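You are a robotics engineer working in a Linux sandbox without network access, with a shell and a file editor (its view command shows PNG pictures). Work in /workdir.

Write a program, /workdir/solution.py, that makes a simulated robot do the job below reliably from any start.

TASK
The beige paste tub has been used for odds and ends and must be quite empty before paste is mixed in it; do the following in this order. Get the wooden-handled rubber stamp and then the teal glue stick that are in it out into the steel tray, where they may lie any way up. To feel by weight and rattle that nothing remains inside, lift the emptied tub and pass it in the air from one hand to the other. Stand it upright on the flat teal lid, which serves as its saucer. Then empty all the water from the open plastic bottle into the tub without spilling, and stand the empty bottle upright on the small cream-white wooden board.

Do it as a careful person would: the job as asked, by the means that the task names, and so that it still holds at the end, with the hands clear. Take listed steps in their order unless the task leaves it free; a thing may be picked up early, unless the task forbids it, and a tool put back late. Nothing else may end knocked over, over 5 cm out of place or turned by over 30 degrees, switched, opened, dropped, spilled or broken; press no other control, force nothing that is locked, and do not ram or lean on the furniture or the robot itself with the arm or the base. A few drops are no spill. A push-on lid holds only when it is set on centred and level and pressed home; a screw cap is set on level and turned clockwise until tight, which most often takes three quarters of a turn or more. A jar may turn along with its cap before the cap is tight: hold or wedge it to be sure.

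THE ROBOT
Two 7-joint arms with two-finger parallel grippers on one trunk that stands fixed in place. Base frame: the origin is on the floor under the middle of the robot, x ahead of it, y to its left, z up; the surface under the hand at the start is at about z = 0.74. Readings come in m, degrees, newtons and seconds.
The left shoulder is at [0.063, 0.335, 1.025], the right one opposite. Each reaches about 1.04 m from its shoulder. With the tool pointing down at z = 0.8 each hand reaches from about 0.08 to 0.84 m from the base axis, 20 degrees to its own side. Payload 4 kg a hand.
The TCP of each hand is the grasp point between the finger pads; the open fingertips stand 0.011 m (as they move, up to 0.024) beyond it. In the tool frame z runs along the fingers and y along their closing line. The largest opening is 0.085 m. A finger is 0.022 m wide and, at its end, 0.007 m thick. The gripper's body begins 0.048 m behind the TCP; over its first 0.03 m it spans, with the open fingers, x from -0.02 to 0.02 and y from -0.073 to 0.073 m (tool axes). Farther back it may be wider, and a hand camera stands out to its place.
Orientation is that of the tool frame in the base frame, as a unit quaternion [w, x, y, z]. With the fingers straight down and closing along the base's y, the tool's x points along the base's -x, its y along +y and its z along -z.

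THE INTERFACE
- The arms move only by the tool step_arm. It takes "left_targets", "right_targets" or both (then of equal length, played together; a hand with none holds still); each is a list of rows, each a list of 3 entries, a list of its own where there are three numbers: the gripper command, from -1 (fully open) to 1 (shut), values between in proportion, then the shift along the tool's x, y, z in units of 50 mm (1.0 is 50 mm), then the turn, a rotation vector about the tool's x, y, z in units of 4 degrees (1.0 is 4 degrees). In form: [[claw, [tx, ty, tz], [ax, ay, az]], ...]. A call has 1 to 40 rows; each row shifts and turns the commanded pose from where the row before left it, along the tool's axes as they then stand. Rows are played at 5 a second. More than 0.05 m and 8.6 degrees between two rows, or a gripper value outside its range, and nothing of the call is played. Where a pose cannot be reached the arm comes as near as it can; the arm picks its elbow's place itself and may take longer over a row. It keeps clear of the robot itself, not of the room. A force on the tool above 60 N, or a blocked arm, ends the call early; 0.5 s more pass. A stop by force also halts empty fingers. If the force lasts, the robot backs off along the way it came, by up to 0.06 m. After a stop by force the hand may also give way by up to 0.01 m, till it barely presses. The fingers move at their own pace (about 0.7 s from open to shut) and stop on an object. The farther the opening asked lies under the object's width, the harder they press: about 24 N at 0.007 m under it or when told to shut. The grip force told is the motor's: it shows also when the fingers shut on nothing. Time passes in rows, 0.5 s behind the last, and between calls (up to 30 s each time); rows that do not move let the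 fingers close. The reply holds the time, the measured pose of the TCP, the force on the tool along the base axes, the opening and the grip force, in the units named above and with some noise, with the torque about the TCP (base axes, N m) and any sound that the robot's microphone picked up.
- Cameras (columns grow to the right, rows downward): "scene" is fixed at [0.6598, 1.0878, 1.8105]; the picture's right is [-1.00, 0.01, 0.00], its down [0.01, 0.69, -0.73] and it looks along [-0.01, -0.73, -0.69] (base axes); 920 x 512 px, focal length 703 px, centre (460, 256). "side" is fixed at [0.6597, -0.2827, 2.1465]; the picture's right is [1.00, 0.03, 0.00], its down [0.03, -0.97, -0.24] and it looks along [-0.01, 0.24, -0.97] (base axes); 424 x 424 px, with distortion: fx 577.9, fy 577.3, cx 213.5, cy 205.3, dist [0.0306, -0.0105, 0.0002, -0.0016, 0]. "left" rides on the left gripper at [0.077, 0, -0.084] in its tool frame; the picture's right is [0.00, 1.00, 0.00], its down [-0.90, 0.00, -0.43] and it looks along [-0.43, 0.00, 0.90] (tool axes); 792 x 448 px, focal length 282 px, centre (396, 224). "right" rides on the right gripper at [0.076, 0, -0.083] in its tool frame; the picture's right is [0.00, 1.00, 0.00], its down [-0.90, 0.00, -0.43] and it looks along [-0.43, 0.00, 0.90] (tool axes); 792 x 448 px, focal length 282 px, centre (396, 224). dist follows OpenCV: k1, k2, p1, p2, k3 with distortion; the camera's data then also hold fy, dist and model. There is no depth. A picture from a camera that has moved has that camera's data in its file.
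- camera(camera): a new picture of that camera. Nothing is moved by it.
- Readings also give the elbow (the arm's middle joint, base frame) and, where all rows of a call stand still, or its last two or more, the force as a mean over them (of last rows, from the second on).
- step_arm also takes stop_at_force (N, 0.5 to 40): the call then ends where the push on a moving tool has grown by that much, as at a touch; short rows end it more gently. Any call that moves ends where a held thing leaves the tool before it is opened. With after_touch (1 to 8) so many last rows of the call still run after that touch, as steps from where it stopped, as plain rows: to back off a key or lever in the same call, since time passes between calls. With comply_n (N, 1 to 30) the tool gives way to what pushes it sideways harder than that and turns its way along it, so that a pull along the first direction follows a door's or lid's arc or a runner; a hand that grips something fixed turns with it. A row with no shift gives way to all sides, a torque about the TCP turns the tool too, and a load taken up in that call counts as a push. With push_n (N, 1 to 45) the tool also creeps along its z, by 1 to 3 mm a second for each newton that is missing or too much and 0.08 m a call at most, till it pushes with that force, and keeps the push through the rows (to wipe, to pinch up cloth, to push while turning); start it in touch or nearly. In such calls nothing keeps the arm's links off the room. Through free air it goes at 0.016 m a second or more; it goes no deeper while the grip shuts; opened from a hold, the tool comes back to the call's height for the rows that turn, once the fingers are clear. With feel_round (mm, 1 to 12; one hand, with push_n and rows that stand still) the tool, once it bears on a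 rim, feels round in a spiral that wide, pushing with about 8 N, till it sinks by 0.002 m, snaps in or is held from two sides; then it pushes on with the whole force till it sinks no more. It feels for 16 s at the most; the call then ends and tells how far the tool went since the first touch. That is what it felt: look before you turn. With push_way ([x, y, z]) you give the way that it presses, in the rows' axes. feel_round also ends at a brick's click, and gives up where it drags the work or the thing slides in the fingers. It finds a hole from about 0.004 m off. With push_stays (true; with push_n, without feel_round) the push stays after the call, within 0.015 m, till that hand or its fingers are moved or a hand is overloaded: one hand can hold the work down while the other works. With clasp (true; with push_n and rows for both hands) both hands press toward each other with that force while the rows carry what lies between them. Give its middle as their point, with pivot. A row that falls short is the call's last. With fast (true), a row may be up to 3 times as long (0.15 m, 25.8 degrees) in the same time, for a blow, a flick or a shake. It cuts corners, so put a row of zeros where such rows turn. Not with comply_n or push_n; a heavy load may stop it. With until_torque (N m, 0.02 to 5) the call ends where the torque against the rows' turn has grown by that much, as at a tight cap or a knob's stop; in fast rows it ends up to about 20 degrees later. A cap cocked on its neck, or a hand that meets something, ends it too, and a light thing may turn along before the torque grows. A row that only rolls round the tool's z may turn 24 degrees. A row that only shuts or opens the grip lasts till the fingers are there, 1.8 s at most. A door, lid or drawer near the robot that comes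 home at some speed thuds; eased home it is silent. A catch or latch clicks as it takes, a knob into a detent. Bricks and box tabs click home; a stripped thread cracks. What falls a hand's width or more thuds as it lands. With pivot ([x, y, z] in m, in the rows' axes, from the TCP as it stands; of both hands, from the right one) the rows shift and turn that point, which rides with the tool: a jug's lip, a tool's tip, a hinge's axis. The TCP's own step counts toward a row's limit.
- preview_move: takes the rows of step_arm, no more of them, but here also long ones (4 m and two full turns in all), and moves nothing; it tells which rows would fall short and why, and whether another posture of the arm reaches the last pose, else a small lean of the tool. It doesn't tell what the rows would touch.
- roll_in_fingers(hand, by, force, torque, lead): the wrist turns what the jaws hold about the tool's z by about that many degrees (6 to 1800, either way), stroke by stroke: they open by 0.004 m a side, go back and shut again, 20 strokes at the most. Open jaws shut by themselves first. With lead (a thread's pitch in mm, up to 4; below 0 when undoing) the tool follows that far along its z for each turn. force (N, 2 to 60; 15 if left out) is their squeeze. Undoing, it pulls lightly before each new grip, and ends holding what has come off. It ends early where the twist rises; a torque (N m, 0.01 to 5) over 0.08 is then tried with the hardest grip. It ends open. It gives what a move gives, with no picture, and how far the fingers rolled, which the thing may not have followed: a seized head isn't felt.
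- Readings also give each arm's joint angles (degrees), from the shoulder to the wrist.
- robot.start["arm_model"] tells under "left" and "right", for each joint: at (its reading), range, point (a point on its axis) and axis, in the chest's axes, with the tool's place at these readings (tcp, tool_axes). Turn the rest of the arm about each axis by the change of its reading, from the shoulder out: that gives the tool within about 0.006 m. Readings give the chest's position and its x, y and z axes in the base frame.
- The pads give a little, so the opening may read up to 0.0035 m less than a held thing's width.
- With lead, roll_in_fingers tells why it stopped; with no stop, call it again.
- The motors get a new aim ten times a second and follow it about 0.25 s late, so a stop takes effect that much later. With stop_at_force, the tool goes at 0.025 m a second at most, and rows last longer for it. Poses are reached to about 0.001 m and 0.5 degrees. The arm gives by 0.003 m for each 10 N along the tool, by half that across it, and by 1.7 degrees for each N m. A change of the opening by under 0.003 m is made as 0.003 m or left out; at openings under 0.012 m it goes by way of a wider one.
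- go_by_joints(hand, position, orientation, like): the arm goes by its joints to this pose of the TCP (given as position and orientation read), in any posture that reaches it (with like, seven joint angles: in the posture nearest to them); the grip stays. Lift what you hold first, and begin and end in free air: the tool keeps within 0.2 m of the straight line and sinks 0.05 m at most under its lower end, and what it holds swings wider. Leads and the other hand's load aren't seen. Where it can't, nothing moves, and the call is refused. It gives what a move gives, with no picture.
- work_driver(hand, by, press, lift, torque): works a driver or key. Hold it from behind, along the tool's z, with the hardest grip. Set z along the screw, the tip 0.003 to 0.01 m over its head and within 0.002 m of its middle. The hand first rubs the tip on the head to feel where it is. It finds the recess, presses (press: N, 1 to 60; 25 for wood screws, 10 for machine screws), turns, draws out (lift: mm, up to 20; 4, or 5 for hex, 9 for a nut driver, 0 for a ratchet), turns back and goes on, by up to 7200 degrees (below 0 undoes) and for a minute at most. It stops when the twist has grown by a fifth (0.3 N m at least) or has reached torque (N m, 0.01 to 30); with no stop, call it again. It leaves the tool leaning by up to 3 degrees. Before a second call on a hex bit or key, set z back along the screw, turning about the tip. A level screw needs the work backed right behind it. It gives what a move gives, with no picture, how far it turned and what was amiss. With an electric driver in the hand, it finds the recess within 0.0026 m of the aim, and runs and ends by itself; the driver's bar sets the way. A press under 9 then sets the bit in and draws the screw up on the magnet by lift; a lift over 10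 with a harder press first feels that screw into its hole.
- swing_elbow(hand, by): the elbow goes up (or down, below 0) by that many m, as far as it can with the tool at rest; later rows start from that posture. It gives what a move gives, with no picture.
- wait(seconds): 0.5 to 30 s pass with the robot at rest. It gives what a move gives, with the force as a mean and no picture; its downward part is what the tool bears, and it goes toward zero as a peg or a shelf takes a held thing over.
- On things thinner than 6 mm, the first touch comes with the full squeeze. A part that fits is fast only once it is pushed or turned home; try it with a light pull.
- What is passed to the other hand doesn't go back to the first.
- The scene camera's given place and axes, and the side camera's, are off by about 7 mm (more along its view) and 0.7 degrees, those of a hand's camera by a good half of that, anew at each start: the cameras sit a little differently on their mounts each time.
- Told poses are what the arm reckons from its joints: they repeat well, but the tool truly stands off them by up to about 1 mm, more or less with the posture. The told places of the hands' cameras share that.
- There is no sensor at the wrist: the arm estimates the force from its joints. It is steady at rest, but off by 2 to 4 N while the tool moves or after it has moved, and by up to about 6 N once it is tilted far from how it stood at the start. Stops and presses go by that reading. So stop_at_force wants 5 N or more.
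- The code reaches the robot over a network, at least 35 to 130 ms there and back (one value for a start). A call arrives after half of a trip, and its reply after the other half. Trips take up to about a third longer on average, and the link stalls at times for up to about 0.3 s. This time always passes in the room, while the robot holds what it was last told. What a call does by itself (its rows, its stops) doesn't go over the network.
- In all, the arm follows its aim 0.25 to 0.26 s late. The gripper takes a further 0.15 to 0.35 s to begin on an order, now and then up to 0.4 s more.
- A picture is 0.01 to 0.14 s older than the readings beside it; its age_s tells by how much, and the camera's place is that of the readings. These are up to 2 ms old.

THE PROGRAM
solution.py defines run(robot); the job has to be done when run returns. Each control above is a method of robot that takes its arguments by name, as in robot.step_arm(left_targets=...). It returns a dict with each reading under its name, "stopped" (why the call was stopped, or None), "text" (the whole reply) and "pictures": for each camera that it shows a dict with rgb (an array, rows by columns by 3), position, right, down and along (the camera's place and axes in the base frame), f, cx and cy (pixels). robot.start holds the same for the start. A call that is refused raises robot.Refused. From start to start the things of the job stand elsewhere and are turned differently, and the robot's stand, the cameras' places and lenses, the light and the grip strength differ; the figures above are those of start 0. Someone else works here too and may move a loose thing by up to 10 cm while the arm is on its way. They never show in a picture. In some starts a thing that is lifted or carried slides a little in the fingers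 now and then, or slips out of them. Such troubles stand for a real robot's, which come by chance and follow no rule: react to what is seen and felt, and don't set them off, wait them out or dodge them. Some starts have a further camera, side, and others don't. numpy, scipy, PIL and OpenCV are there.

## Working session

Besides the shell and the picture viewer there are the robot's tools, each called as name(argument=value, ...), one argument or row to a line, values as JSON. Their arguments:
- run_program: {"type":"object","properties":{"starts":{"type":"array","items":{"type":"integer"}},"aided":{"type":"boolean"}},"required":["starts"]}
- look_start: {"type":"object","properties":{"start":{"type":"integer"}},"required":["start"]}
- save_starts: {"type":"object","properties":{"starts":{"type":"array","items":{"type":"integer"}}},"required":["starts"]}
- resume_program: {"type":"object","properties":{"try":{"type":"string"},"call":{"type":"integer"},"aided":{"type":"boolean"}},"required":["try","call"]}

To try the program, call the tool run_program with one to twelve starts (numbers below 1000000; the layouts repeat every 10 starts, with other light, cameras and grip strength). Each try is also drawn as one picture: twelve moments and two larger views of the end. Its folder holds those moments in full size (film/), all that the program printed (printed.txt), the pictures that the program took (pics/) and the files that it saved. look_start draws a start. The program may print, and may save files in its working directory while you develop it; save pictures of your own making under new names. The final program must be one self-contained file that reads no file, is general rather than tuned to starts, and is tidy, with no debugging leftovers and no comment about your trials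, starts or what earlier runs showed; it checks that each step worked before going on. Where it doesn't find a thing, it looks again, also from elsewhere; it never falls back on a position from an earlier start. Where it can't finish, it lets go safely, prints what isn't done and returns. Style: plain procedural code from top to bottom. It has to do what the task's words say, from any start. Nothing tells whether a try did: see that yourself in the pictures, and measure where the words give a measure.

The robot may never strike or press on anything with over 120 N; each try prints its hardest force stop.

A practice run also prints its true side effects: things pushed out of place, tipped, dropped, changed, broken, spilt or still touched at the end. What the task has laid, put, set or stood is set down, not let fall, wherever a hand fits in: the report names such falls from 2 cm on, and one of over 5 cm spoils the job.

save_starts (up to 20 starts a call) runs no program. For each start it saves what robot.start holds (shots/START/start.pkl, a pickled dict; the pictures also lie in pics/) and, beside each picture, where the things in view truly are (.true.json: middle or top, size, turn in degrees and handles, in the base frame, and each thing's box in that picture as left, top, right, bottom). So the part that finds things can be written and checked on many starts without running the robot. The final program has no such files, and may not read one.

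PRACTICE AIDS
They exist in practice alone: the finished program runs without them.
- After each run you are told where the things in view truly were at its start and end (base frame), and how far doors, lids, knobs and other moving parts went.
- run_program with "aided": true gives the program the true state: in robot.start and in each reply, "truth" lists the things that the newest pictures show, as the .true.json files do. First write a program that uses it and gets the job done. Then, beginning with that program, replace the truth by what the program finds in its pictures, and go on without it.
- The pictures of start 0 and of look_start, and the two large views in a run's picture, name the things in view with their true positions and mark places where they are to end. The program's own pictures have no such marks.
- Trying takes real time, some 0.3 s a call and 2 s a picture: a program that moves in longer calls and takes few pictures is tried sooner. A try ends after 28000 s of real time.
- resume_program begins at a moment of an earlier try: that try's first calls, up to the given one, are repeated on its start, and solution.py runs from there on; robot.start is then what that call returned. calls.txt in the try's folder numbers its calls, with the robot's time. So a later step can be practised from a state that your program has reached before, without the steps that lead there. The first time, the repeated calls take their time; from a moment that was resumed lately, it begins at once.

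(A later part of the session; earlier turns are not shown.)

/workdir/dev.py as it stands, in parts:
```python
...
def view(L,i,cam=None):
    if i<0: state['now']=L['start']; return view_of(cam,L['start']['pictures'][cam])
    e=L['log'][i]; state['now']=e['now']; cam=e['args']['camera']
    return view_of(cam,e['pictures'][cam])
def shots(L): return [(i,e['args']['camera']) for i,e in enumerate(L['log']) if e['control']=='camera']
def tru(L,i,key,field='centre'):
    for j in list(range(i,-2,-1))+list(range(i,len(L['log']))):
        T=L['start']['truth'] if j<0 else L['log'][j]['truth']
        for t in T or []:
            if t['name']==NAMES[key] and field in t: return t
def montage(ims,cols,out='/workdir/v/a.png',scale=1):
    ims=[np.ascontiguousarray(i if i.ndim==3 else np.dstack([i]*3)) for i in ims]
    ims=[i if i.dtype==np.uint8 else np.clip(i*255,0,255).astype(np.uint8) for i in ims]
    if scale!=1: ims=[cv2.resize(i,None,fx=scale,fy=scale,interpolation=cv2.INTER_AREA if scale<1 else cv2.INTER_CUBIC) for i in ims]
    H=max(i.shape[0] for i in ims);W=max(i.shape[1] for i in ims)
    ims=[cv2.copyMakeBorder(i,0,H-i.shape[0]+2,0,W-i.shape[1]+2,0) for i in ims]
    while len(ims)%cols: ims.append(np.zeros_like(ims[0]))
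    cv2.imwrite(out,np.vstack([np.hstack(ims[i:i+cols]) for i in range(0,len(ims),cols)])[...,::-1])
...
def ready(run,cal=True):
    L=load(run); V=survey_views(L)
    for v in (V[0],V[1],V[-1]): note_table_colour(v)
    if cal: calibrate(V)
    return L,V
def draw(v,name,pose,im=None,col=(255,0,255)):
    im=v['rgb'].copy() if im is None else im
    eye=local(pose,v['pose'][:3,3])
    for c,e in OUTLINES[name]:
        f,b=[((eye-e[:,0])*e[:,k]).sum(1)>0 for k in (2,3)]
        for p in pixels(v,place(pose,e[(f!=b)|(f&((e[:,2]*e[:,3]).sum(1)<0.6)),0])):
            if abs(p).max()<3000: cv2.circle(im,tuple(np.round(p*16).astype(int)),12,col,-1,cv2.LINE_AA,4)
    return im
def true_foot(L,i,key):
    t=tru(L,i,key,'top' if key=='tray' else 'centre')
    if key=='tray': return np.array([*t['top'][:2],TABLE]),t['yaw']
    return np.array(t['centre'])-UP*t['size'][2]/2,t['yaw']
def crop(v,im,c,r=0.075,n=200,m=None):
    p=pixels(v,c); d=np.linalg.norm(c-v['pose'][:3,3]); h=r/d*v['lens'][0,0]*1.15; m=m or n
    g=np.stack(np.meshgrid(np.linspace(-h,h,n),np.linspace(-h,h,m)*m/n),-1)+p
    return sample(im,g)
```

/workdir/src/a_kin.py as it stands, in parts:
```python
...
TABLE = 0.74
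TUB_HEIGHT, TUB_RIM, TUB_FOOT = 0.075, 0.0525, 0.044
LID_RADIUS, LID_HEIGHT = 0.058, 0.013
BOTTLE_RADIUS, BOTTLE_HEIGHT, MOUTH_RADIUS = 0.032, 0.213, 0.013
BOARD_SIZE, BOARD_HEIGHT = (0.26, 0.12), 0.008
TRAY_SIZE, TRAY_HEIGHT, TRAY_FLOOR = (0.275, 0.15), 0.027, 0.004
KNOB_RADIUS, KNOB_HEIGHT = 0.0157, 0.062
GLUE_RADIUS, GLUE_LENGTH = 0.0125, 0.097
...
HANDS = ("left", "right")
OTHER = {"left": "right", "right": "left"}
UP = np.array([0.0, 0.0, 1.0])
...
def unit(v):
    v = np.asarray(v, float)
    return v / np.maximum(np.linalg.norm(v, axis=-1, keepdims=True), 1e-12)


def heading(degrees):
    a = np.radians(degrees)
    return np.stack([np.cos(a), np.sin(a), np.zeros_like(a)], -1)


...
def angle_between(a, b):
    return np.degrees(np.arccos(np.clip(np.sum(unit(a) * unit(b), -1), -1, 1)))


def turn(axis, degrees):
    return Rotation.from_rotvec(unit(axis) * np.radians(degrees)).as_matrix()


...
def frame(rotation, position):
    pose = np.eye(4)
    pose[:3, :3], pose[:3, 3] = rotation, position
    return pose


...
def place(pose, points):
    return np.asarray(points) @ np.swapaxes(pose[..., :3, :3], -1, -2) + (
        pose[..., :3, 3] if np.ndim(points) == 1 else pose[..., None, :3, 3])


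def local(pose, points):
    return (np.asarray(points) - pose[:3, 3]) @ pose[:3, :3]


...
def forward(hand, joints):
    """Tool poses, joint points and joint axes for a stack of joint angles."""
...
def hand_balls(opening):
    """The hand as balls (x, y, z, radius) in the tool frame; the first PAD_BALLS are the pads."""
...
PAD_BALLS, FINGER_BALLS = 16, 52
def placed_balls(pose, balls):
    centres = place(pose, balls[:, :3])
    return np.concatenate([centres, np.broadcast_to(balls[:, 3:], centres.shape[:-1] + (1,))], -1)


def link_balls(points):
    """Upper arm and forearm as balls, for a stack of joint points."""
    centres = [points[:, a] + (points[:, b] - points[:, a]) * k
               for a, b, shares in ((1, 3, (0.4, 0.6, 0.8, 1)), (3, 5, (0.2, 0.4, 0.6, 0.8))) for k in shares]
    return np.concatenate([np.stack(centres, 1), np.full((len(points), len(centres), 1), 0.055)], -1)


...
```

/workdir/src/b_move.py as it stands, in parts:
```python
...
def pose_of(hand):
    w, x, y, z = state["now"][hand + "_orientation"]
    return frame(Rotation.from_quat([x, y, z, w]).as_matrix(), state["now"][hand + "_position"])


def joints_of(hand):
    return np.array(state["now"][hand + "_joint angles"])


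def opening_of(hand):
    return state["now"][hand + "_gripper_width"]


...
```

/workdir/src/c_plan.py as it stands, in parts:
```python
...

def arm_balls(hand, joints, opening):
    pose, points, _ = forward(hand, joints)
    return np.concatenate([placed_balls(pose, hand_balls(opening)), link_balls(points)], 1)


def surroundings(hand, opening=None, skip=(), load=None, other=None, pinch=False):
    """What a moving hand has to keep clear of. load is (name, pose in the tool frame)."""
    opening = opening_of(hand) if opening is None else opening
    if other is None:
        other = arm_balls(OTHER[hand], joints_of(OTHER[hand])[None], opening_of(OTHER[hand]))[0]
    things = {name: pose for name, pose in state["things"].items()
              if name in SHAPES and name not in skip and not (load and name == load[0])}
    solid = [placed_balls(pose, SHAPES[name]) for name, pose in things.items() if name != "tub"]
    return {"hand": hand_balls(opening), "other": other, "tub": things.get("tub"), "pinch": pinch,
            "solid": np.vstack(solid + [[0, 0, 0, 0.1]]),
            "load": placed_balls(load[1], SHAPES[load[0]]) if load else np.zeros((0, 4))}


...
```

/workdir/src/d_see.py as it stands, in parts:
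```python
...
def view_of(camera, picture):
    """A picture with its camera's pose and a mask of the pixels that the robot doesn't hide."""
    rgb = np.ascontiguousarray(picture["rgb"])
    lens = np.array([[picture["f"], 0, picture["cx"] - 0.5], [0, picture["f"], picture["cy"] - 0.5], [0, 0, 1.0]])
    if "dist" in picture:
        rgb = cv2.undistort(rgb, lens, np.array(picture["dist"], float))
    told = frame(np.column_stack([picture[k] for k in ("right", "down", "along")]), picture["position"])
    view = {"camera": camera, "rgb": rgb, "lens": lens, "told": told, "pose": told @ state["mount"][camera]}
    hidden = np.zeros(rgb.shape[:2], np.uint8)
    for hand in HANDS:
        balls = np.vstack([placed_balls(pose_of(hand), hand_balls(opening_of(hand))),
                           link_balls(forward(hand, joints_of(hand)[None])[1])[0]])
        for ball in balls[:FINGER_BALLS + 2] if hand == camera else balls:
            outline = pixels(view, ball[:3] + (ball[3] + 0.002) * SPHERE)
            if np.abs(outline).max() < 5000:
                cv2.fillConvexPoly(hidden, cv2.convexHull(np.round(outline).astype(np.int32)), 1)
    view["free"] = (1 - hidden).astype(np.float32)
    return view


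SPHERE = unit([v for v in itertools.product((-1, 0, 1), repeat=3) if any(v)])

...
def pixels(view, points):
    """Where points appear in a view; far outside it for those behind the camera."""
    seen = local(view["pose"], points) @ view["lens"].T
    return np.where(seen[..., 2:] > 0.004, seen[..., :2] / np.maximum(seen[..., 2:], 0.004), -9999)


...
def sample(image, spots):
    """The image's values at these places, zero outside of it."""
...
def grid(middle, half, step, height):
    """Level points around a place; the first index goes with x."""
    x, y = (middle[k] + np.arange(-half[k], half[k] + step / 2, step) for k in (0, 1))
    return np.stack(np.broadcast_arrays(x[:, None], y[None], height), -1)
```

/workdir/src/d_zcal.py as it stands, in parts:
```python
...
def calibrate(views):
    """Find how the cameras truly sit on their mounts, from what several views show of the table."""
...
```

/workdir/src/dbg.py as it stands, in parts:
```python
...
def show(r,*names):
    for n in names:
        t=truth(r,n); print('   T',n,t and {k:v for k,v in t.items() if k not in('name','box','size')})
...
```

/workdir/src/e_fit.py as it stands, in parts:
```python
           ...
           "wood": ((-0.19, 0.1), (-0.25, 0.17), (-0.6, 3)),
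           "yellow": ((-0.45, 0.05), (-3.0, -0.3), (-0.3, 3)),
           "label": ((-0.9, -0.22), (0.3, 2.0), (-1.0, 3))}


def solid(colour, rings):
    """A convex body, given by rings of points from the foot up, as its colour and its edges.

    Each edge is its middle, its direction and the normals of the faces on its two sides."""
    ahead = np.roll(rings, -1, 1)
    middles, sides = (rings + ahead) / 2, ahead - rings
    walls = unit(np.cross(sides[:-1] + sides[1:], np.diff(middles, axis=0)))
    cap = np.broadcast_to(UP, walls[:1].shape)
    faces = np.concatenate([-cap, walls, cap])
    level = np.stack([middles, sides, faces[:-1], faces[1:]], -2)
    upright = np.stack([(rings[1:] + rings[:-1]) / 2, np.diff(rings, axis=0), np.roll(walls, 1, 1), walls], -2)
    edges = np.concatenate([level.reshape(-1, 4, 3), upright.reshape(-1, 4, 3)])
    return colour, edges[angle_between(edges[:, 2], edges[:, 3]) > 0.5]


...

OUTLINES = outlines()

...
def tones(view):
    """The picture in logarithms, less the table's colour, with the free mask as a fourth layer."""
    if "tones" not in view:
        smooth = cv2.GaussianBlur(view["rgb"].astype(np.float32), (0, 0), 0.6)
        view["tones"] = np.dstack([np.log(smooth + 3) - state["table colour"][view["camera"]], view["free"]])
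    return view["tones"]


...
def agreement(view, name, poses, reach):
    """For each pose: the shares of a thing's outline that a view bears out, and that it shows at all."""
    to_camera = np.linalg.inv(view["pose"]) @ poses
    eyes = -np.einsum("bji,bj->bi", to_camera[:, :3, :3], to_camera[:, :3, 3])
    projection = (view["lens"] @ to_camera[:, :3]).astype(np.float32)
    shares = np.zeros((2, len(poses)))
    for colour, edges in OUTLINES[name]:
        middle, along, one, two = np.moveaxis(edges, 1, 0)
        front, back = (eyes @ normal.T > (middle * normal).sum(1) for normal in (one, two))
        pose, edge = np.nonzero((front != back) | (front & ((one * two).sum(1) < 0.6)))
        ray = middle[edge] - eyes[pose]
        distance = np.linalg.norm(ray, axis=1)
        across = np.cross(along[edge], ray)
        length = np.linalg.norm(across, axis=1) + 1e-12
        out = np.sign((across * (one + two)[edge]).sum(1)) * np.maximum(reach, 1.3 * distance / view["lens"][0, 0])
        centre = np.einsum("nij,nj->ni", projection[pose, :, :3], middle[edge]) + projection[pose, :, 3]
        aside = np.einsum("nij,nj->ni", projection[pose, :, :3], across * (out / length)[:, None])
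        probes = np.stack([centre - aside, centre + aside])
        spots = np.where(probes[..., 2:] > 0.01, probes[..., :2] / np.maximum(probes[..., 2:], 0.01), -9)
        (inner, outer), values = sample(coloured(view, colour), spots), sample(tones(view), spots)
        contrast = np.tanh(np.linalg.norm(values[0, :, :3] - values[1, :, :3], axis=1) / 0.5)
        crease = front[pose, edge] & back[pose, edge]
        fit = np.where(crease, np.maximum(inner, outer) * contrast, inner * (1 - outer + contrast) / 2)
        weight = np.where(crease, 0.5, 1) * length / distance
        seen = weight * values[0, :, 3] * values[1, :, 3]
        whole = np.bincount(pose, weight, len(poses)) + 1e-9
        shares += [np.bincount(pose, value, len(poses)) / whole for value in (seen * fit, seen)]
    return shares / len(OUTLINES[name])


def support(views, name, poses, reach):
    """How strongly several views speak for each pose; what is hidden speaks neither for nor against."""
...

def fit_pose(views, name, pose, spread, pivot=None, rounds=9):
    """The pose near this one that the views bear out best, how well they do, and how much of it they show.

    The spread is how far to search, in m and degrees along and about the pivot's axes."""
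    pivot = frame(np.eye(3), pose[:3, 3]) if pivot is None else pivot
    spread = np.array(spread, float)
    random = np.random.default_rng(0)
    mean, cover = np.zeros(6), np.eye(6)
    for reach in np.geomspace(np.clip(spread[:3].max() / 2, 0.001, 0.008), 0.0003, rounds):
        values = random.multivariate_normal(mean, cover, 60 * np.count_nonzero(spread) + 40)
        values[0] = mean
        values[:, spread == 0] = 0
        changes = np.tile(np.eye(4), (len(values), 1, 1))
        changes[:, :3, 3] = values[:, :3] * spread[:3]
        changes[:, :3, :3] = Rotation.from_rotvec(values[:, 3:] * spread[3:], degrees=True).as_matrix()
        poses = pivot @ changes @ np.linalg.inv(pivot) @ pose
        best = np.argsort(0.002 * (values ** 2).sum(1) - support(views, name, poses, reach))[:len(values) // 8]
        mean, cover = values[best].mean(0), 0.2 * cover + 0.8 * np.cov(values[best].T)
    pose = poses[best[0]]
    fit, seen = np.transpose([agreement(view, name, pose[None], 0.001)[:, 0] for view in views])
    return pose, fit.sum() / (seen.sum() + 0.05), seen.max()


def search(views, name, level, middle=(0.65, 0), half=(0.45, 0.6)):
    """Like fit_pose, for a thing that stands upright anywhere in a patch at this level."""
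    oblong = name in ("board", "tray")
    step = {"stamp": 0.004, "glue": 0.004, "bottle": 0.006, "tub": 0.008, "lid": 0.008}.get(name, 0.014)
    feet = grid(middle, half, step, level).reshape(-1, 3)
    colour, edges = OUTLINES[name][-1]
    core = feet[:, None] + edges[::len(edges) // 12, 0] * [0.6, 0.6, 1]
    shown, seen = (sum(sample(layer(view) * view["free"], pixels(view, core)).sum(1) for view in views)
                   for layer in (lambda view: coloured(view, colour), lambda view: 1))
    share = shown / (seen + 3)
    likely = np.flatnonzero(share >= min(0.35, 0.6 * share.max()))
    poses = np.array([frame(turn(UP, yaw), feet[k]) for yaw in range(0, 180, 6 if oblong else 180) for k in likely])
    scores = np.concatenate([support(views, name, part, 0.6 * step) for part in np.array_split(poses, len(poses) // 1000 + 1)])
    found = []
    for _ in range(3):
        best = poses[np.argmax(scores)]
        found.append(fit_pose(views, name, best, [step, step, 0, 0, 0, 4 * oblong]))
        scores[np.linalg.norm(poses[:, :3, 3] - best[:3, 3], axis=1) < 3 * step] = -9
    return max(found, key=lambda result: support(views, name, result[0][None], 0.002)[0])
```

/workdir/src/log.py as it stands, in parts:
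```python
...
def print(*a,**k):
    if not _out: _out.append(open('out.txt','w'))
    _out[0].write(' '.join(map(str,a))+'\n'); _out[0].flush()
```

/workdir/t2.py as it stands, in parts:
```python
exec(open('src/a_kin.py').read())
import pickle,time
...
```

View /workdir/v/a.png

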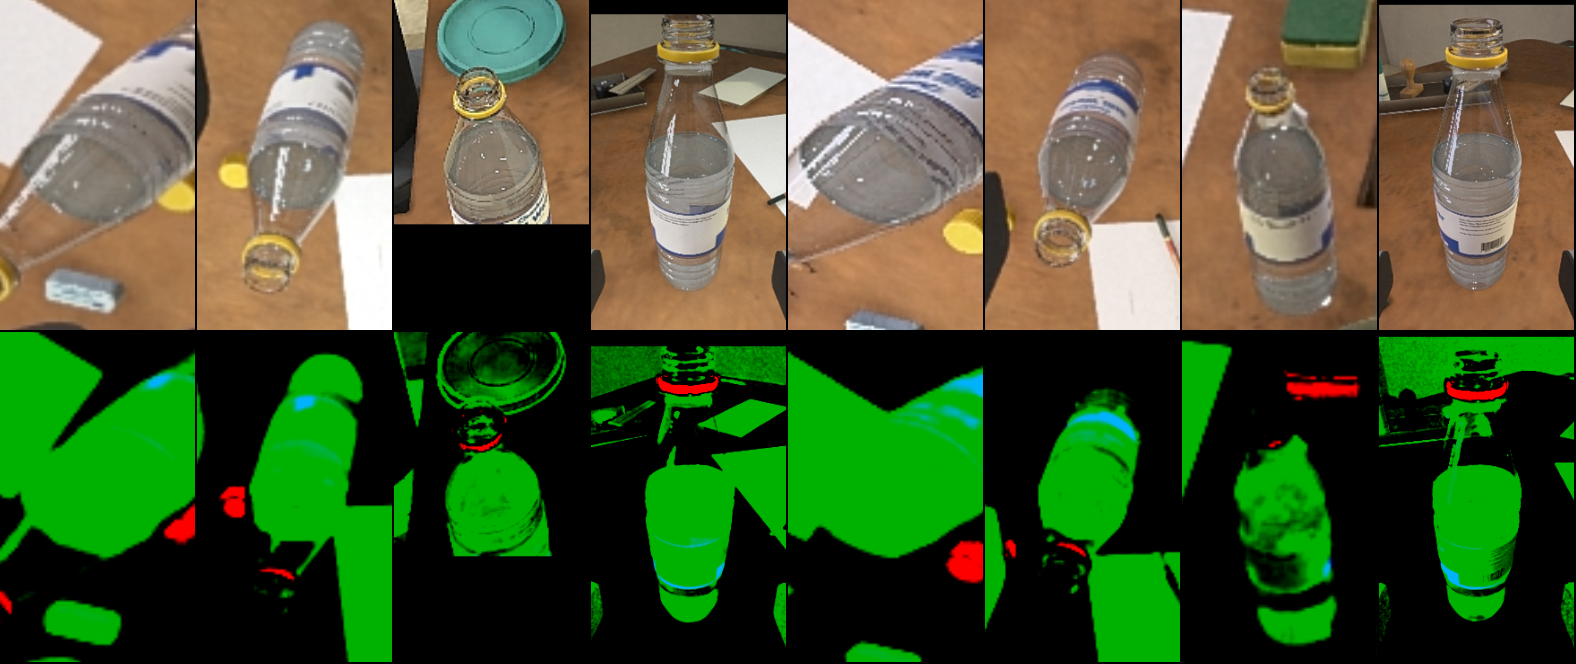

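```bash
cd /workdir && python - <<'E'
s=open('src/e_fit.py').read()
a=s.index('def solid('); b=s.index('OUTLINES = outlines()')
s=s[:a]+'''def solid(colour, rings, closed=True):
    """A convex body, or just its wall, given by rings of points from the foot up: its colour and its edges.

    Each edge is its middle, its direction, the normals of the faces on its two sides and the way out."""
    ahead = np.roll(rings, -1, 1)
    middles, sides = (rings + ahead) / 2, ahead - rings
    walls = unit(np.cross(sides[:-1] + sides[1:], np.diff(middles, axis=0)))
    top = np.broadcast_to(UP, walls[:1].shape)
    faces = np.concatenate([-top * closed, walls, top * closed])
    out = faces[:-1] + faces[1:]
    if not closed:
        out[0], out[-1] = -UP, UP
    before = np.roll(walls, 1, 1)
    level = np.stack([middles, sides, faces[:-1], faces[1:], out], -2)
    upright = np.stack([(rings[1:] + rings[:-1]) / 2, np.diff(rings, axis=0), before, walls, before + walls], -2)
    edges = np.concatenate([level.reshape(-1, 5, 3), upright.reshape(-1, 5, 3)])
    return colour, edges[angle_between(edges[:, 2], edges[:, 3]) > 0.5]


def lathed(colour, radii, heights, facets, closed=True):
    radii, heights = np.broadcast_arrays(radii, heights)
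    circle = heading(np.arange(facets) * 360 / facets)
    return solid(colour, radii[:, None, None] * circle + heights[:, None, None] * UP, closed)


def slab(colour, size, heights):
    corners = np.array([[1, 1, 0], [-1, 1, 0], [-1, -1, 0], [1, -1, 0]]) * [size[0] / 2, size[1] / 2, 0]
    ring = np.vstack([np.linspace(corners[k - 1], corners[k], 14 if k % 2 else 8, endpoint=False) for k in range(4)])
    return solid(colour, ring + np.array(heights)[:, None, None] * UP)


def outlines():
    arc = np.radians(np.linspace(-60, 80, 8))
    return {"tub": [lathed("beige", np.linspace(TUB_FOOT, TUB_RIM, 5), np.linspace(0, TUB_HEIGHT, 5), 48)],
            "lid": [lathed("teal", LID_RADIUS, [0, LID_HEIGHT], 40)],
            "board": [slab("cream", BOARD_SIZE, [0.8 * BOARD_HEIGHT, BOARD_HEIGHT])],
            "tray": [slab("steel", TRAY_SIZE, [0, TRAY_HEIGHT])],
            "stamp": [lathed("wood", KNOB_RADIUS * np.cos(arc), KNOB_HEIGHT + KNOB_RADIUS * np.sin(arc), 18)],
            "glue": [lathed("teal", [GLUE_RADIUS] * 5 + [0.009], [*np.linspace(0.057, 0.094, 5), GLUE_LENGTH], 18)],
            "bottle": [lathed("yellow", 0.016, [0.196, 0.202], 24, False),
                       lathed("label", BOTTLE_RADIUS, np.linspace(0.061, 0.11, 4), 24, False)]}


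'''+s[b:]
s=s.replace('"yellow": ((-0.45, 0.05), (-3.0, -0.3), (-0.3, 3))','"yellow": ((-0.4, -0.05), (-3.0, -0.06), (-0.3, 3))')
s=s.replace('"label": ((-0.9, -0.22), (0.3, 2.0), (-1.0, 3))','"label": ((-1.0, -0.22), (0.22, 2.0), (-1.0, 3))')
s=s.replace('middle, along, one, two = np.moveaxis(edges, 1, 0)','middle, along, one, two, outward = np.moveaxis(edges, 1, 0)')
s=s.replace('''        out = np.sign((across * (one + two)[edge]).sum(1)) * np.maximum(reach, 1.3 * distance / view["lens"][0, 0])
''','''        out = np.maximum(reach, 1.3 * distance / view["lens"][0, 0])[:, None]
        across *= (np.sign((across * outward[edge]).sum(1)) / length)[:, None]
''')
s=s.replace('across * (out / length)[:, None])','across)')
s=s.replace('np.stack([centre - aside, centre + aside])','np.stack([centre - aside * np.minimum(out, 0.002 if colour == "yellow" else 1), centre + aside * out])')
open('src/e_fit.py','w').write(s)
E
cat > t13.py <<'E'
from dev import *
import time
ims=[]
for run in sys.argv[1:]:
    L,V=ready(run); sh=shots(L); out=[]
    p,q,s=search(V[:6],'bottle',TABLE); f,y=true_foot(L,-1,'bottle'); out.append(f"{((p[:3,3]-f)*1000).round(1)[:2]} q{q:.2f}")
    v=view(L,sh[30][0]); p,q,s=fit_pose([v],'bottle',p,[.005,.005,0,0,0,0]); out.append(f"near {((p[:3,3]-f)*1000).round(1)[:2]} q{q:.2f}")
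    view(L,sh[31][0]); held=np.linalg.inv(pose_of('right'))@p
    for k in range(33,39):
        v=view(L,sh[k][0]); T=pose_of('right')
        p,q,s=fit_pose([v],'bottle',T@held,[.008,.002,.006,0,8,0],T)
        e=local(T,place(p,UP*0.1065))-local(T,np.array(tru(L,sh[k][0],'bottle')['centre'])); out.append(f"{(e*1000).round().astype(int).tolist()} {angle_between(p[:3,2],(T@held)[:3,2]):.0f}d q{q:.2f} s{s:.1f}")
        if len(ims)<24: ims.append(crop(v,draw(v,'bottle',p),place(p,UP*0.12),0.11,260))
    print(run[4:],' | '.join(out))
montage(ims,6)
E
python t13.py 009_start{11..16} 008_start7
```

```text
start11 [0.4 0.4] q0.54 | near [ 0.5 -0.7] q0.64 | [-8, -1, -2] 6d q0.39 s0.4 | [3, 1, -2] 1d q0.53 s0.8 | [2, 2, 0] 3d q0.57 s0.8 | [-6, -6, 1] 1d q0.47 s0.7 | [1, 0, -1] 2d q0.41 s0.6 | [-8, -1, -2] 5d q0.41 s0.4
start12 [1.9 0.5] q0.64 | near [0.9 1.9] q0.64 | [3, 2, 1] 0d q0.43 s0.4 | [3, 1, -2] 0d q0.59 s0.8 | [3, 3, -2] 1d q0.56 s0.8 | [8, 4, -4] 1d q0.37 s0.8 | [7, 3, -4] 2d q0.35 s0.8 | [-4, 1, -2] 4d q0.43 s0.3
start13 [ 0.1 -0.9] q0.55 | near [0.7 0.4] q0.55 | [0, 2, 3] 0d q0.61 s0.6 | [-1, 0, 2] 1d q0.37 s0.6 | [0, -2, 4] 2d q0.64 s0.6 | [0, -3, 2] 1d q0.65 s0.6 | [0, -3, 1] 0d q0.65 s0.6 | [1, 2, 2] 1d q0.64 s0.6
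start14 [ 2. -1.] q0.61 | near [ 6.3 -2.9] q0.43 | [-2, 5, 3] 1d q0.63 s0.6 | [9, 1, -4] 2d q0.41 s0.7 | [3, 1, -1] 0d q0.62 s0.6 | [3, 1, 1] 0d q0.60 s0.7 | [1, 1, -1] 1d q0.61 s0.7 | [-1, 4, 2] 1d q0.66 s0.6
start15 [0.3 0.6] q0.59 | near [-0.  0.] q0.63 | [0, -1, 0] 0d q0.57 s0.8 | [-8, -2, 2] 3d q0.41 s0.2 | [2, 0, 0] 1d q0.46 s0.8 | [1, 5, 0] 0d q0.66 s0.8 | [1, 3, -1] 0d q0.65 s0.8 | [-2, -3, 0] 0d q0.57 s0.8
start16 [-0.8 -0.2] q0.60 | near [0.5 1.3] q0.62 | [-2, -2, 1] 0d q0.55 s0.8 | [-2, 0, 0] 7d q0.28 s0.3 | [2, 1, 3] 2d q0.41 s0.8 | [2, 4, 1] 0d q0.54 s0.8 | [3, 5, 1] 0d q0.40 s0.8 | [-2, -3, 1] 0d q0.57 s0.8
start7 [ 4.  -2.8] q0.63 | near [3.2 6.4] q0.41 | [1, -1, -1] 0d q0.49 s0.6 | [0, 0, -1] 0d q0.32 s0.5 | [2, 1, -1] 0d q0.51 s0.8 | [2, 0, 0] 0d q0.41 s0.8 | [2, 0, 0] 0d q0.38 s0.8 | [-1, -3, -1] 0d q0.49 s0.6
```

View /workdir/v/a.png

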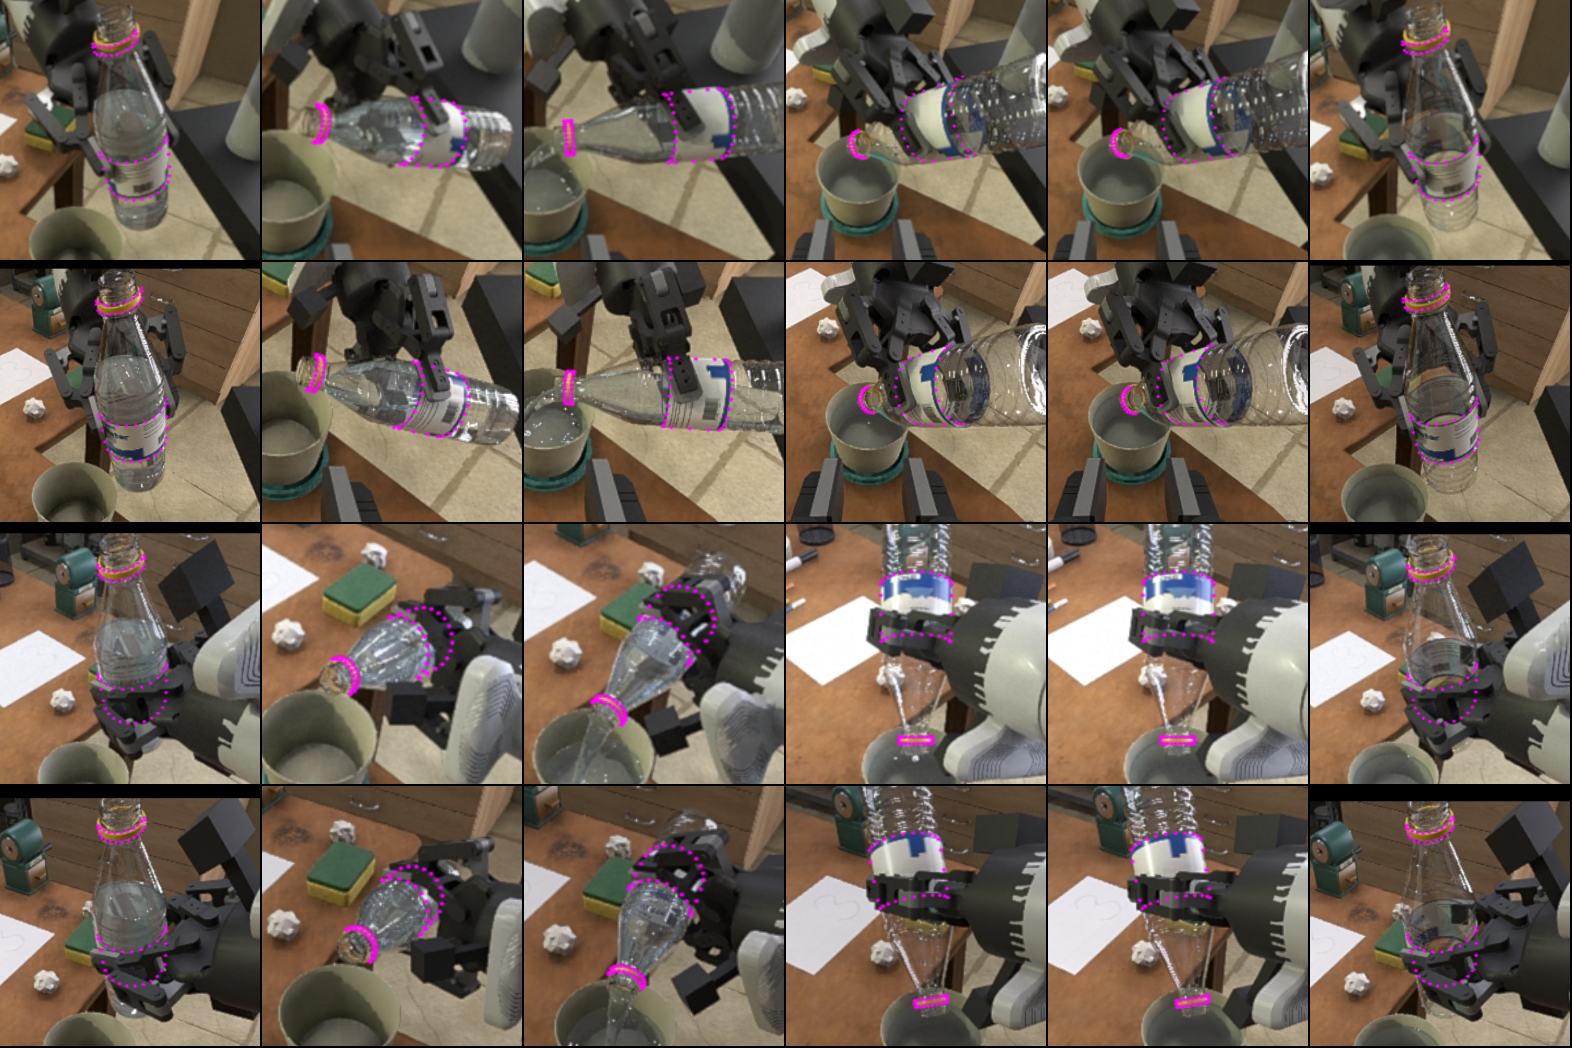

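```bash
cd /workdir && python - <<'E'
s=open('src/d_see.py').read()
a=s.index('    hidden = np.zeros('); b=s.index('SPHERE = ')
s=s[:a]+'''    balls = np.vstack([arm_balls(hand, joints_of(hand), opening_of(hand), pose_of(hand))[:FINGER_BALLS + 2 if hand == camera else None]
                       for hand in HANDS])
    distances = np.linalg.norm(balls[:, :3] - view["pose"][:3, 3], axis=1)
    view["robot"] = np.full(rgb.shape[:2], 9, np.float32)
    for k in np.argsort(-distances):
        outline = pixels(view, balls[k, :3] + (balls[k, 3] + 0.002) * SPHERE)
        if np.abs(outline).max() < 5000:
            cv2.fillConvexPoly(view["robot"], cv2.convexHull(np.round(outline).astype(np.int32)), distances[k])
    view["free"] = (view["robot"] == 9).astype(np.float32)
    return view


'''+s[b:]
open('src/d_see.py','w').write(s)
s=open('src/c_plan.py').read()
s=s.replace('''def arm_balls(hand, joints, opening):
    pose, points, _ = forward(hand, joints)
    return np.concatenate([placed_balls(pose, hand_balls(opening)), link_balls(points)], 1)
''','''def arm_balls(hand, joints, opening, pose=None):
    poses, points, _ = forward(hand, joints[None])
    return np.vstack([placed_balls(poses[0] if pose is None else pose, hand_balls(opening)), link_balls(points)[0]])
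''').replace('arm_balls(OTHER[hand], joints_of(OTHER[hand])[None], opening_of(OTHER[hand]))[0]','arm_balls(OTHER[hand], joints_of(OTHER[hand]), opening_of(OTHER[hand]), pose_of(OTHER[hand]))')
open('src/c_plan.py','w').write(s)
s=open('src/e_fit.py').read()
s=s.replace('state["table colour"][view["camera"]], view["free"]])','state["table colour"][view["camera"]], view["robot"]])').replace('with the free mask as a fourth layer','with the distance to the robot as a fourth layer')
s=s.replace('seen = weight * values[0, :, 3] * values[1, :, 3]','seen = weight * (values[:, :, 3].min(0) > distance + 0.015) * (sample(view["free"] * 0 + 1, spots).min(0) > 0.99)'.replace('(sample(view["free"] * 0 + 1, spots).min(0) > 0.99)','inside'))
s=s.replace('        crease = front[pose','        inside = ((spots >= 0) & (spots <= np.subtract(view["rgb"].shape[1::-1], 1))).all((0, 2))\n        crease = front[pose')
a=s.index('def fit_pose('); b=s.index('def search(')
s=s[:a]+'''def fit_pose(views, name, pose, spread, pivot=None, tries=3):
    """The pose near this one that the views bear out best, how well they do, and how much of it they show.

    The spread is how far to search, in m and degrees along and about the pivot's axes."""
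    pivot = frame(np.eye(3), pose[:3, 3]) if pivot is None else pivot
    spread = np.array(spread, float)
    random = np.random.default_rng(0)
    results = []
    for wide in np.linspace(1, 0.5, tries):
        mean, cover = np.zeros(6), wide ** 2 * np.eye(6)
        for reach in np.geomspace(np.clip(wide * spread[:3].max() / 2, 0.002, 0.008), 0.0006, 9):
            values = random.multivariate_normal(mean, cover, 40 * np.count_nonzero(spread) + 40) * (spread > 0)
            changes = np.tile(np.eye(4), (len(values), 1, 1))
            changes[:, :3, 3] = values[:, :3] * spread[:3]
            changes[:, :3, :3] = Rotation.from_rotvec(values[:, 3:] * spread[3:], degrees=True).as_matrix()
            poses = pivot @ changes @ np.linalg.inv(pivot) @ pose
            scores = support(views, name, poses, reach) - 0.003 * (values ** 2).sum(1)
            best = np.argsort(-scores)[:len(values) // 8]
            mean, cover = values[best].mean(0), 0.2 * cover + 0.8 * np.cov(values[best].T)
        results.append((scores[best[0]], poses[best[0]]))
    pose = max(results, key=lambda result: result[0])[1]
    fit, seen = np.transpose([agreement(view, name, pose[None], 0.001)[:, 0] for view in views])
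    return pose, fit.sum() / (seen.sum() + 0.05), seen.max()


'''+s[b:]
s=s.replace('0, 0, 0, 4 * oblong]))','0, 0, 0, 4 * oblong], tries=1))')
open('src/e_fit.py','w').write(s)
E
cat > t14.py <<'E'
from dev import *
import time
E={}
for run in sys.argv[2:]:
    L,V=ready(run); sh=shots(L)
    if sys.argv[1]=='1': calibrate(V+[view(L,sh[k][0]) for k in (4,5)])
    if sys.argv[1]=='2': calibrate(V+[view(L,sh[k][0]) for k in (4,5,9,12,15,17,25,30)])
    for name,k in (('tub',4),('tub',12),('tub',17),('stamp',4),('stamp',5),('glue',4),('glue',7),('glue',12),('lid',25),('bottle',30)):
        i=sh[k][0]; v=view(L,i); f,y=true_foot(L,i,name)
        if name=='stamp': f=np.array(tru(L,i,name)['handles'][0])-UP*KNOB_HEIGHT
        t=time.time(); p,q,s=fit_pose([v],name,frame(np.eye(3),f+[0.003,-0.003,0]),[.005,.005,.003,0,0,0])
        E.setdefault((name,k),[]).append([*(p[:3,3]-f)*1000,q,s,time.time()-t])
for k,e in E.items():
    e=np.array(e); print(k,'mean',e[:,:3].mean(0).round(1),'sd',e[:,:3].std(0).round(1),'max',abs(e[:,:3]).max(0).round(1),'q',e[:,3].min().round(2),e[:,3].mean().round(2),'s',e[:,4].min().round(2),'t',e[:,5].mean().round(1))
E
python t14.py 0 009_start{11..16} > o0.txt & python t14.py 1 009_start{11..16} > o1.txt; wait; cat o0.txt; echo; cat o1.txt
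```

```text
('tub', 4) mean [-0.9  1.8  5.3] sd [1.3 1.6 0.8] max [2.9 4.7 6.7] q 0.63 0.75 s 0.94 t 0.2
('tub', 12) mean [-3.  -2.4  5. ] sd [1.8 1.7 1. ] max [5.4 4.3 6.3] q 0.79 0.86 s 0.85 t 0.2
('tub', 17) mean [-3.3  0.9  3.4] sd [1.8 1.5 1. ] max [5.9 3.1 4.7] q 0.78 0.84 s 0.83 t 0.1
('stamp', 4) mean [-1.6  1.6  6.4] sd [1.1 1.9 1.9] max [3.4 4.8 9.3] q 0.62 0.7 s 1.0 t 0.1
('stamp', 5) mean [-1.1 -1.9  5.6] sd [1.3 2.3 3.6] max [ 3.4  5.1 10.9] q 0.62 0.71 s 1.0 t 0.1
('glue', 4) mean [-0.5 -4.4 -4.1] sd [1.2 1.4 0.9] max [2.1 6.2 5.5] q 0.66 0.72 s 1.0 t 0.1
('glue', 7) mean [ 1.5 -2.3 -1.3] sd [1.1 1.5 1. ] max [2.8 3.8 2.7] q 0.85 0.87 s 1.0 t 0.1
('glue', 12) mean [ 1.6  1.6 -1.8] sd [1.2 1.  1.4] max [3.4 3.4 3.5] q 0.78 0.81 s 1.0 t 0.1
('lid', 25) mean [ 0.4  3.6 -1.1] sd [3.4 3.3 1.4] max [5.8 8.6 4.1] q 0.0 0.04 s 0.28 t 0.1
('bottle', 30) mean [-0.2  0.9  1. ] sd [1.3 1.1 1. ] max [3.1 2.1 2.7] q 0.63 0.65 s 1.0 t 0.1

('tub', 4) mean [-1.   1.7  5.1] sd [1.3 1.1 0.8] max [2.8 3.6 6.4] q 0.64 0.75 s 0.94 t 0.1
('tub', 12) mean [-2.9 -2.4  5.1] sd [1.8 1.5 1.1] max [5.  4.2 6.4] q 0.79 0.86 s 0.88 t 0.1
('tub', 17) mean [-3.3  0.8  3.4] sd [1.7 1.4 1. ] max [5.4 2.8 5.2] q 0.78 0.84 s 0.81 t 0.1
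('stamp', 4) mean [-1.7  1.5  6.3] sd [1.1 1.4 1.9] max [3.3 3.8 8.9] q 0.62 0.7 s 1.0 t 0.1
('stamp', 5) mean [-1.  -1.9  5.5] sd [1.3 2.2 3.5] max [ 3.2  4.7 11. ] q 0.62 0.71 s 1.0 t 0.1
('glue', 4) mean [-0.6 -4.6 -4.6] sd [1.2 1.  1.4] max [2.2 5.9 6.8] q 0.67 0.73 s 1.0 t 0.1
('glue', 7) mean [ 1.4 -2.5 -1.5] sd [1.  1.  1.1] max [2.6 3.5 3.4] q 0.84 0.87 s 1.0 t 0.1
('glue', 12) mean [ 1.6  1.5 -1.8] sd [1.  0.9 1.4] max [3.3 3.2 3.1] q 0.78 0.81 s 1.0 t 0.1
('lid', 25) mean [ 1.   0.4 -1. ] sd [2.7 3.1 1.4] max [5.1 5.6 4. ] q 0.0 0.05 s 0.3 t 0.1
('bottle', 30) mean [-0.1  0.7  1.1] sd [1.4 0.9 0.8] max [3.1 1.7 2.2] q 0.62 0.65 s 1.0 t 0.1
```

```bash
cd /workdir && cat > t15.py <<'E'
from dev import *
D={}
for run in [f'009_start{s}' for s in range(11,17)]:
    L,V=ready(run); sh=shots(L); calibrate(V+[view(L,sh[k][0]) for k in (4,5,9,12,15,17,25,30)])
    for name,ks in (('tub',(3,4,7,12,17)),('stamp',(3,4,5,6)),('glue',(7,12)),('lid',(1,2,3)),('bottle',(30,1))):
        for k in ks:
            i=sh[k][0]; v=view(L,i); f,y=true_foot(L,i,name)
            if name=='stamp': f=np.array(tru(L,i,name)['handles'][0])-UP*KNOB_HEIGHT
            if name=='glue': f[2]=0.744
            tones(v); D.setdefault(name,[]).append((v,frame(np.eye(3),f)))
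    del L
arc=np.radians(np.linspace(-60,80,8))
M={'tub':(lambda a,b,h:[lathed("beige", np.linspace(b,a,5), np.linspace(0,h,5),48)],[.0525,.044,.075]),
 'stamp':(lambda a,b,h:[lathed("wood", a*np.cos(arc), h+b*np.sin(arc),18)],[.0157,.0157,.062]),
 'glue':(lambda r,a,b:[lathed("teal",[r]*5+[r-.0035],[*np.linspace(a,b-.003,5),b],18)],[.0125,.057,.097]),
 'lid':(lambda a,b,h:[lathed("teal",[b,a],[0,h],40)],[.058,.058,.013]),
 'bottle':(lambda r,a,b,R,c,d:[lathed("yellow",r,[a,b],24,False),lathed("label",R,np.linspace(c,d,4),24,False)],[.016,.196,.202,.032,.061,.11])}
for name,(mk,x0) in M.items():
    def cost(x):
        OUTLINES[name]=mk(*(x/1000)); return -np.mean([support([v],name,p[None],0.0015)[0] for v,p in D[name]])
    x0=np.array(x0)*1000
    r=minimize(cost,x0,method='Nelder-Mead',options=dict(initial_simplex=x0+np.vstack([np.zeros(len(x0)),np.eye(len(x0))*1.5]),xatol=0.05,fatol=1e-4))
    print(name,r.x.round(1),round(cost(x0),3),round(r.fun,3))
E
python t15.py
```

```text
tub [53.8 46.1 74.7] -0.28 -0.46
stamp [16.  15.4 62.4] -0.361 -0.377
glue [12.4 59.6 97.2] -0.471 -0.533
lid [56.7 57.2  9.5] -0.247 -0.404
bottle [ 15.7 197.3 201.6  32.4  62.3 110.6] -0.303 -0.364
```

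```bash
cd /workdir && python - <<'E'
s=open('src/a_kin.py').read()
s=s.replace('0.075, 0.0525, 0.044','0.075, 0.0535, 0.046').replace('LID_RADIUS, LID_HEIGHT = 0.058, 0.013','LID_RADIUS, LID_HEIGHT = 0.057, 0.013').replace('0.0157, 0.062','0.016, 0.062')
open('src/a_kin.py','w').write(s)
s=open('src/e_fit.py').read()
s=s.replace('[0, LID_HEIGHT], 40','[0, 0.01], 40').replace('np.linspace(0.057, 0.094, 5)','np.linspace(0.0595, 0.094, 5)').replace('0.016, [0.196, 0.202]','0.0157, [0.197, 0.2017]').replace('BOTTLE_RADIUS, np.linspace(0.061, 0.11, 4)','0.0324, np.linspace(0.062, 0.1105, 4)')
open('src/e_fit.py','w').write(s)
E
cat > t16.py <<'E'
from dev import *
A=[];B=[]
for run in ('009_start12','009_start15'):
    L,V=ready(run); sh=shots(L)
    for k,name in ((9,'stamp'),(10,'stamp'),(13,'glue'),(15,'stamp')):
        i=sh[k][0]; v=view(L,i); t=tru(L,i,name); A.append(crop(v,v['rgb'],np.array(t['centre']),0.06,200))
    print({k:v for k,v in tru(L,sh[10][0],'stamp').items() if k!='box'})
    f,y=true_foot(L,-1,'tray'); T=frame(turn(UP,y),f); P=place(T,grid((0,0),(0.15,0.09),0.002,TRAY_FLOOR).reshape(-1,3)).reshape(151,91,3)
    tot=0;w=0
    for v in V[:6]:
        p=pixels(v,P); g=sample(tones(v),p)[...,1]; fr=cv2.erode(sample(v['free'],p),np.ones((5,5)))
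        tot=tot+fr*np.hypot(*np.gradient(g)); w=w+fr
    B+=[cv2.resize(sample(V[5]['rgb'],pixels(V[5],P)),None,fx=2,fy=2),cv2.resize(tot/(w+1e-6)*6,None,fx=2,fy=2)]
montage(A+B,8)
E
python t16.py
```

```text
{'name': 'rubber stamp', 'centre': [0.508, 0.211, 0.783], 'size': [0.062, 0.032, 0.078], 'yaw': -106.0, 'tilt': 0, 'foot_top_z': [0.744, 0.822], 'handles': [[0.508, 0.211, 0.805]]}
{'name': 'rubber stamp', 'centre': [0.438, 0.212, 0.783], 'size': [0.062, 0.032, 0.078], 'yaw': -105.0, 'tilt': 0, 'foot_top_z': [0.744, 0.822], 'handles': [[0.438, 0.212, 0.805]]}
```

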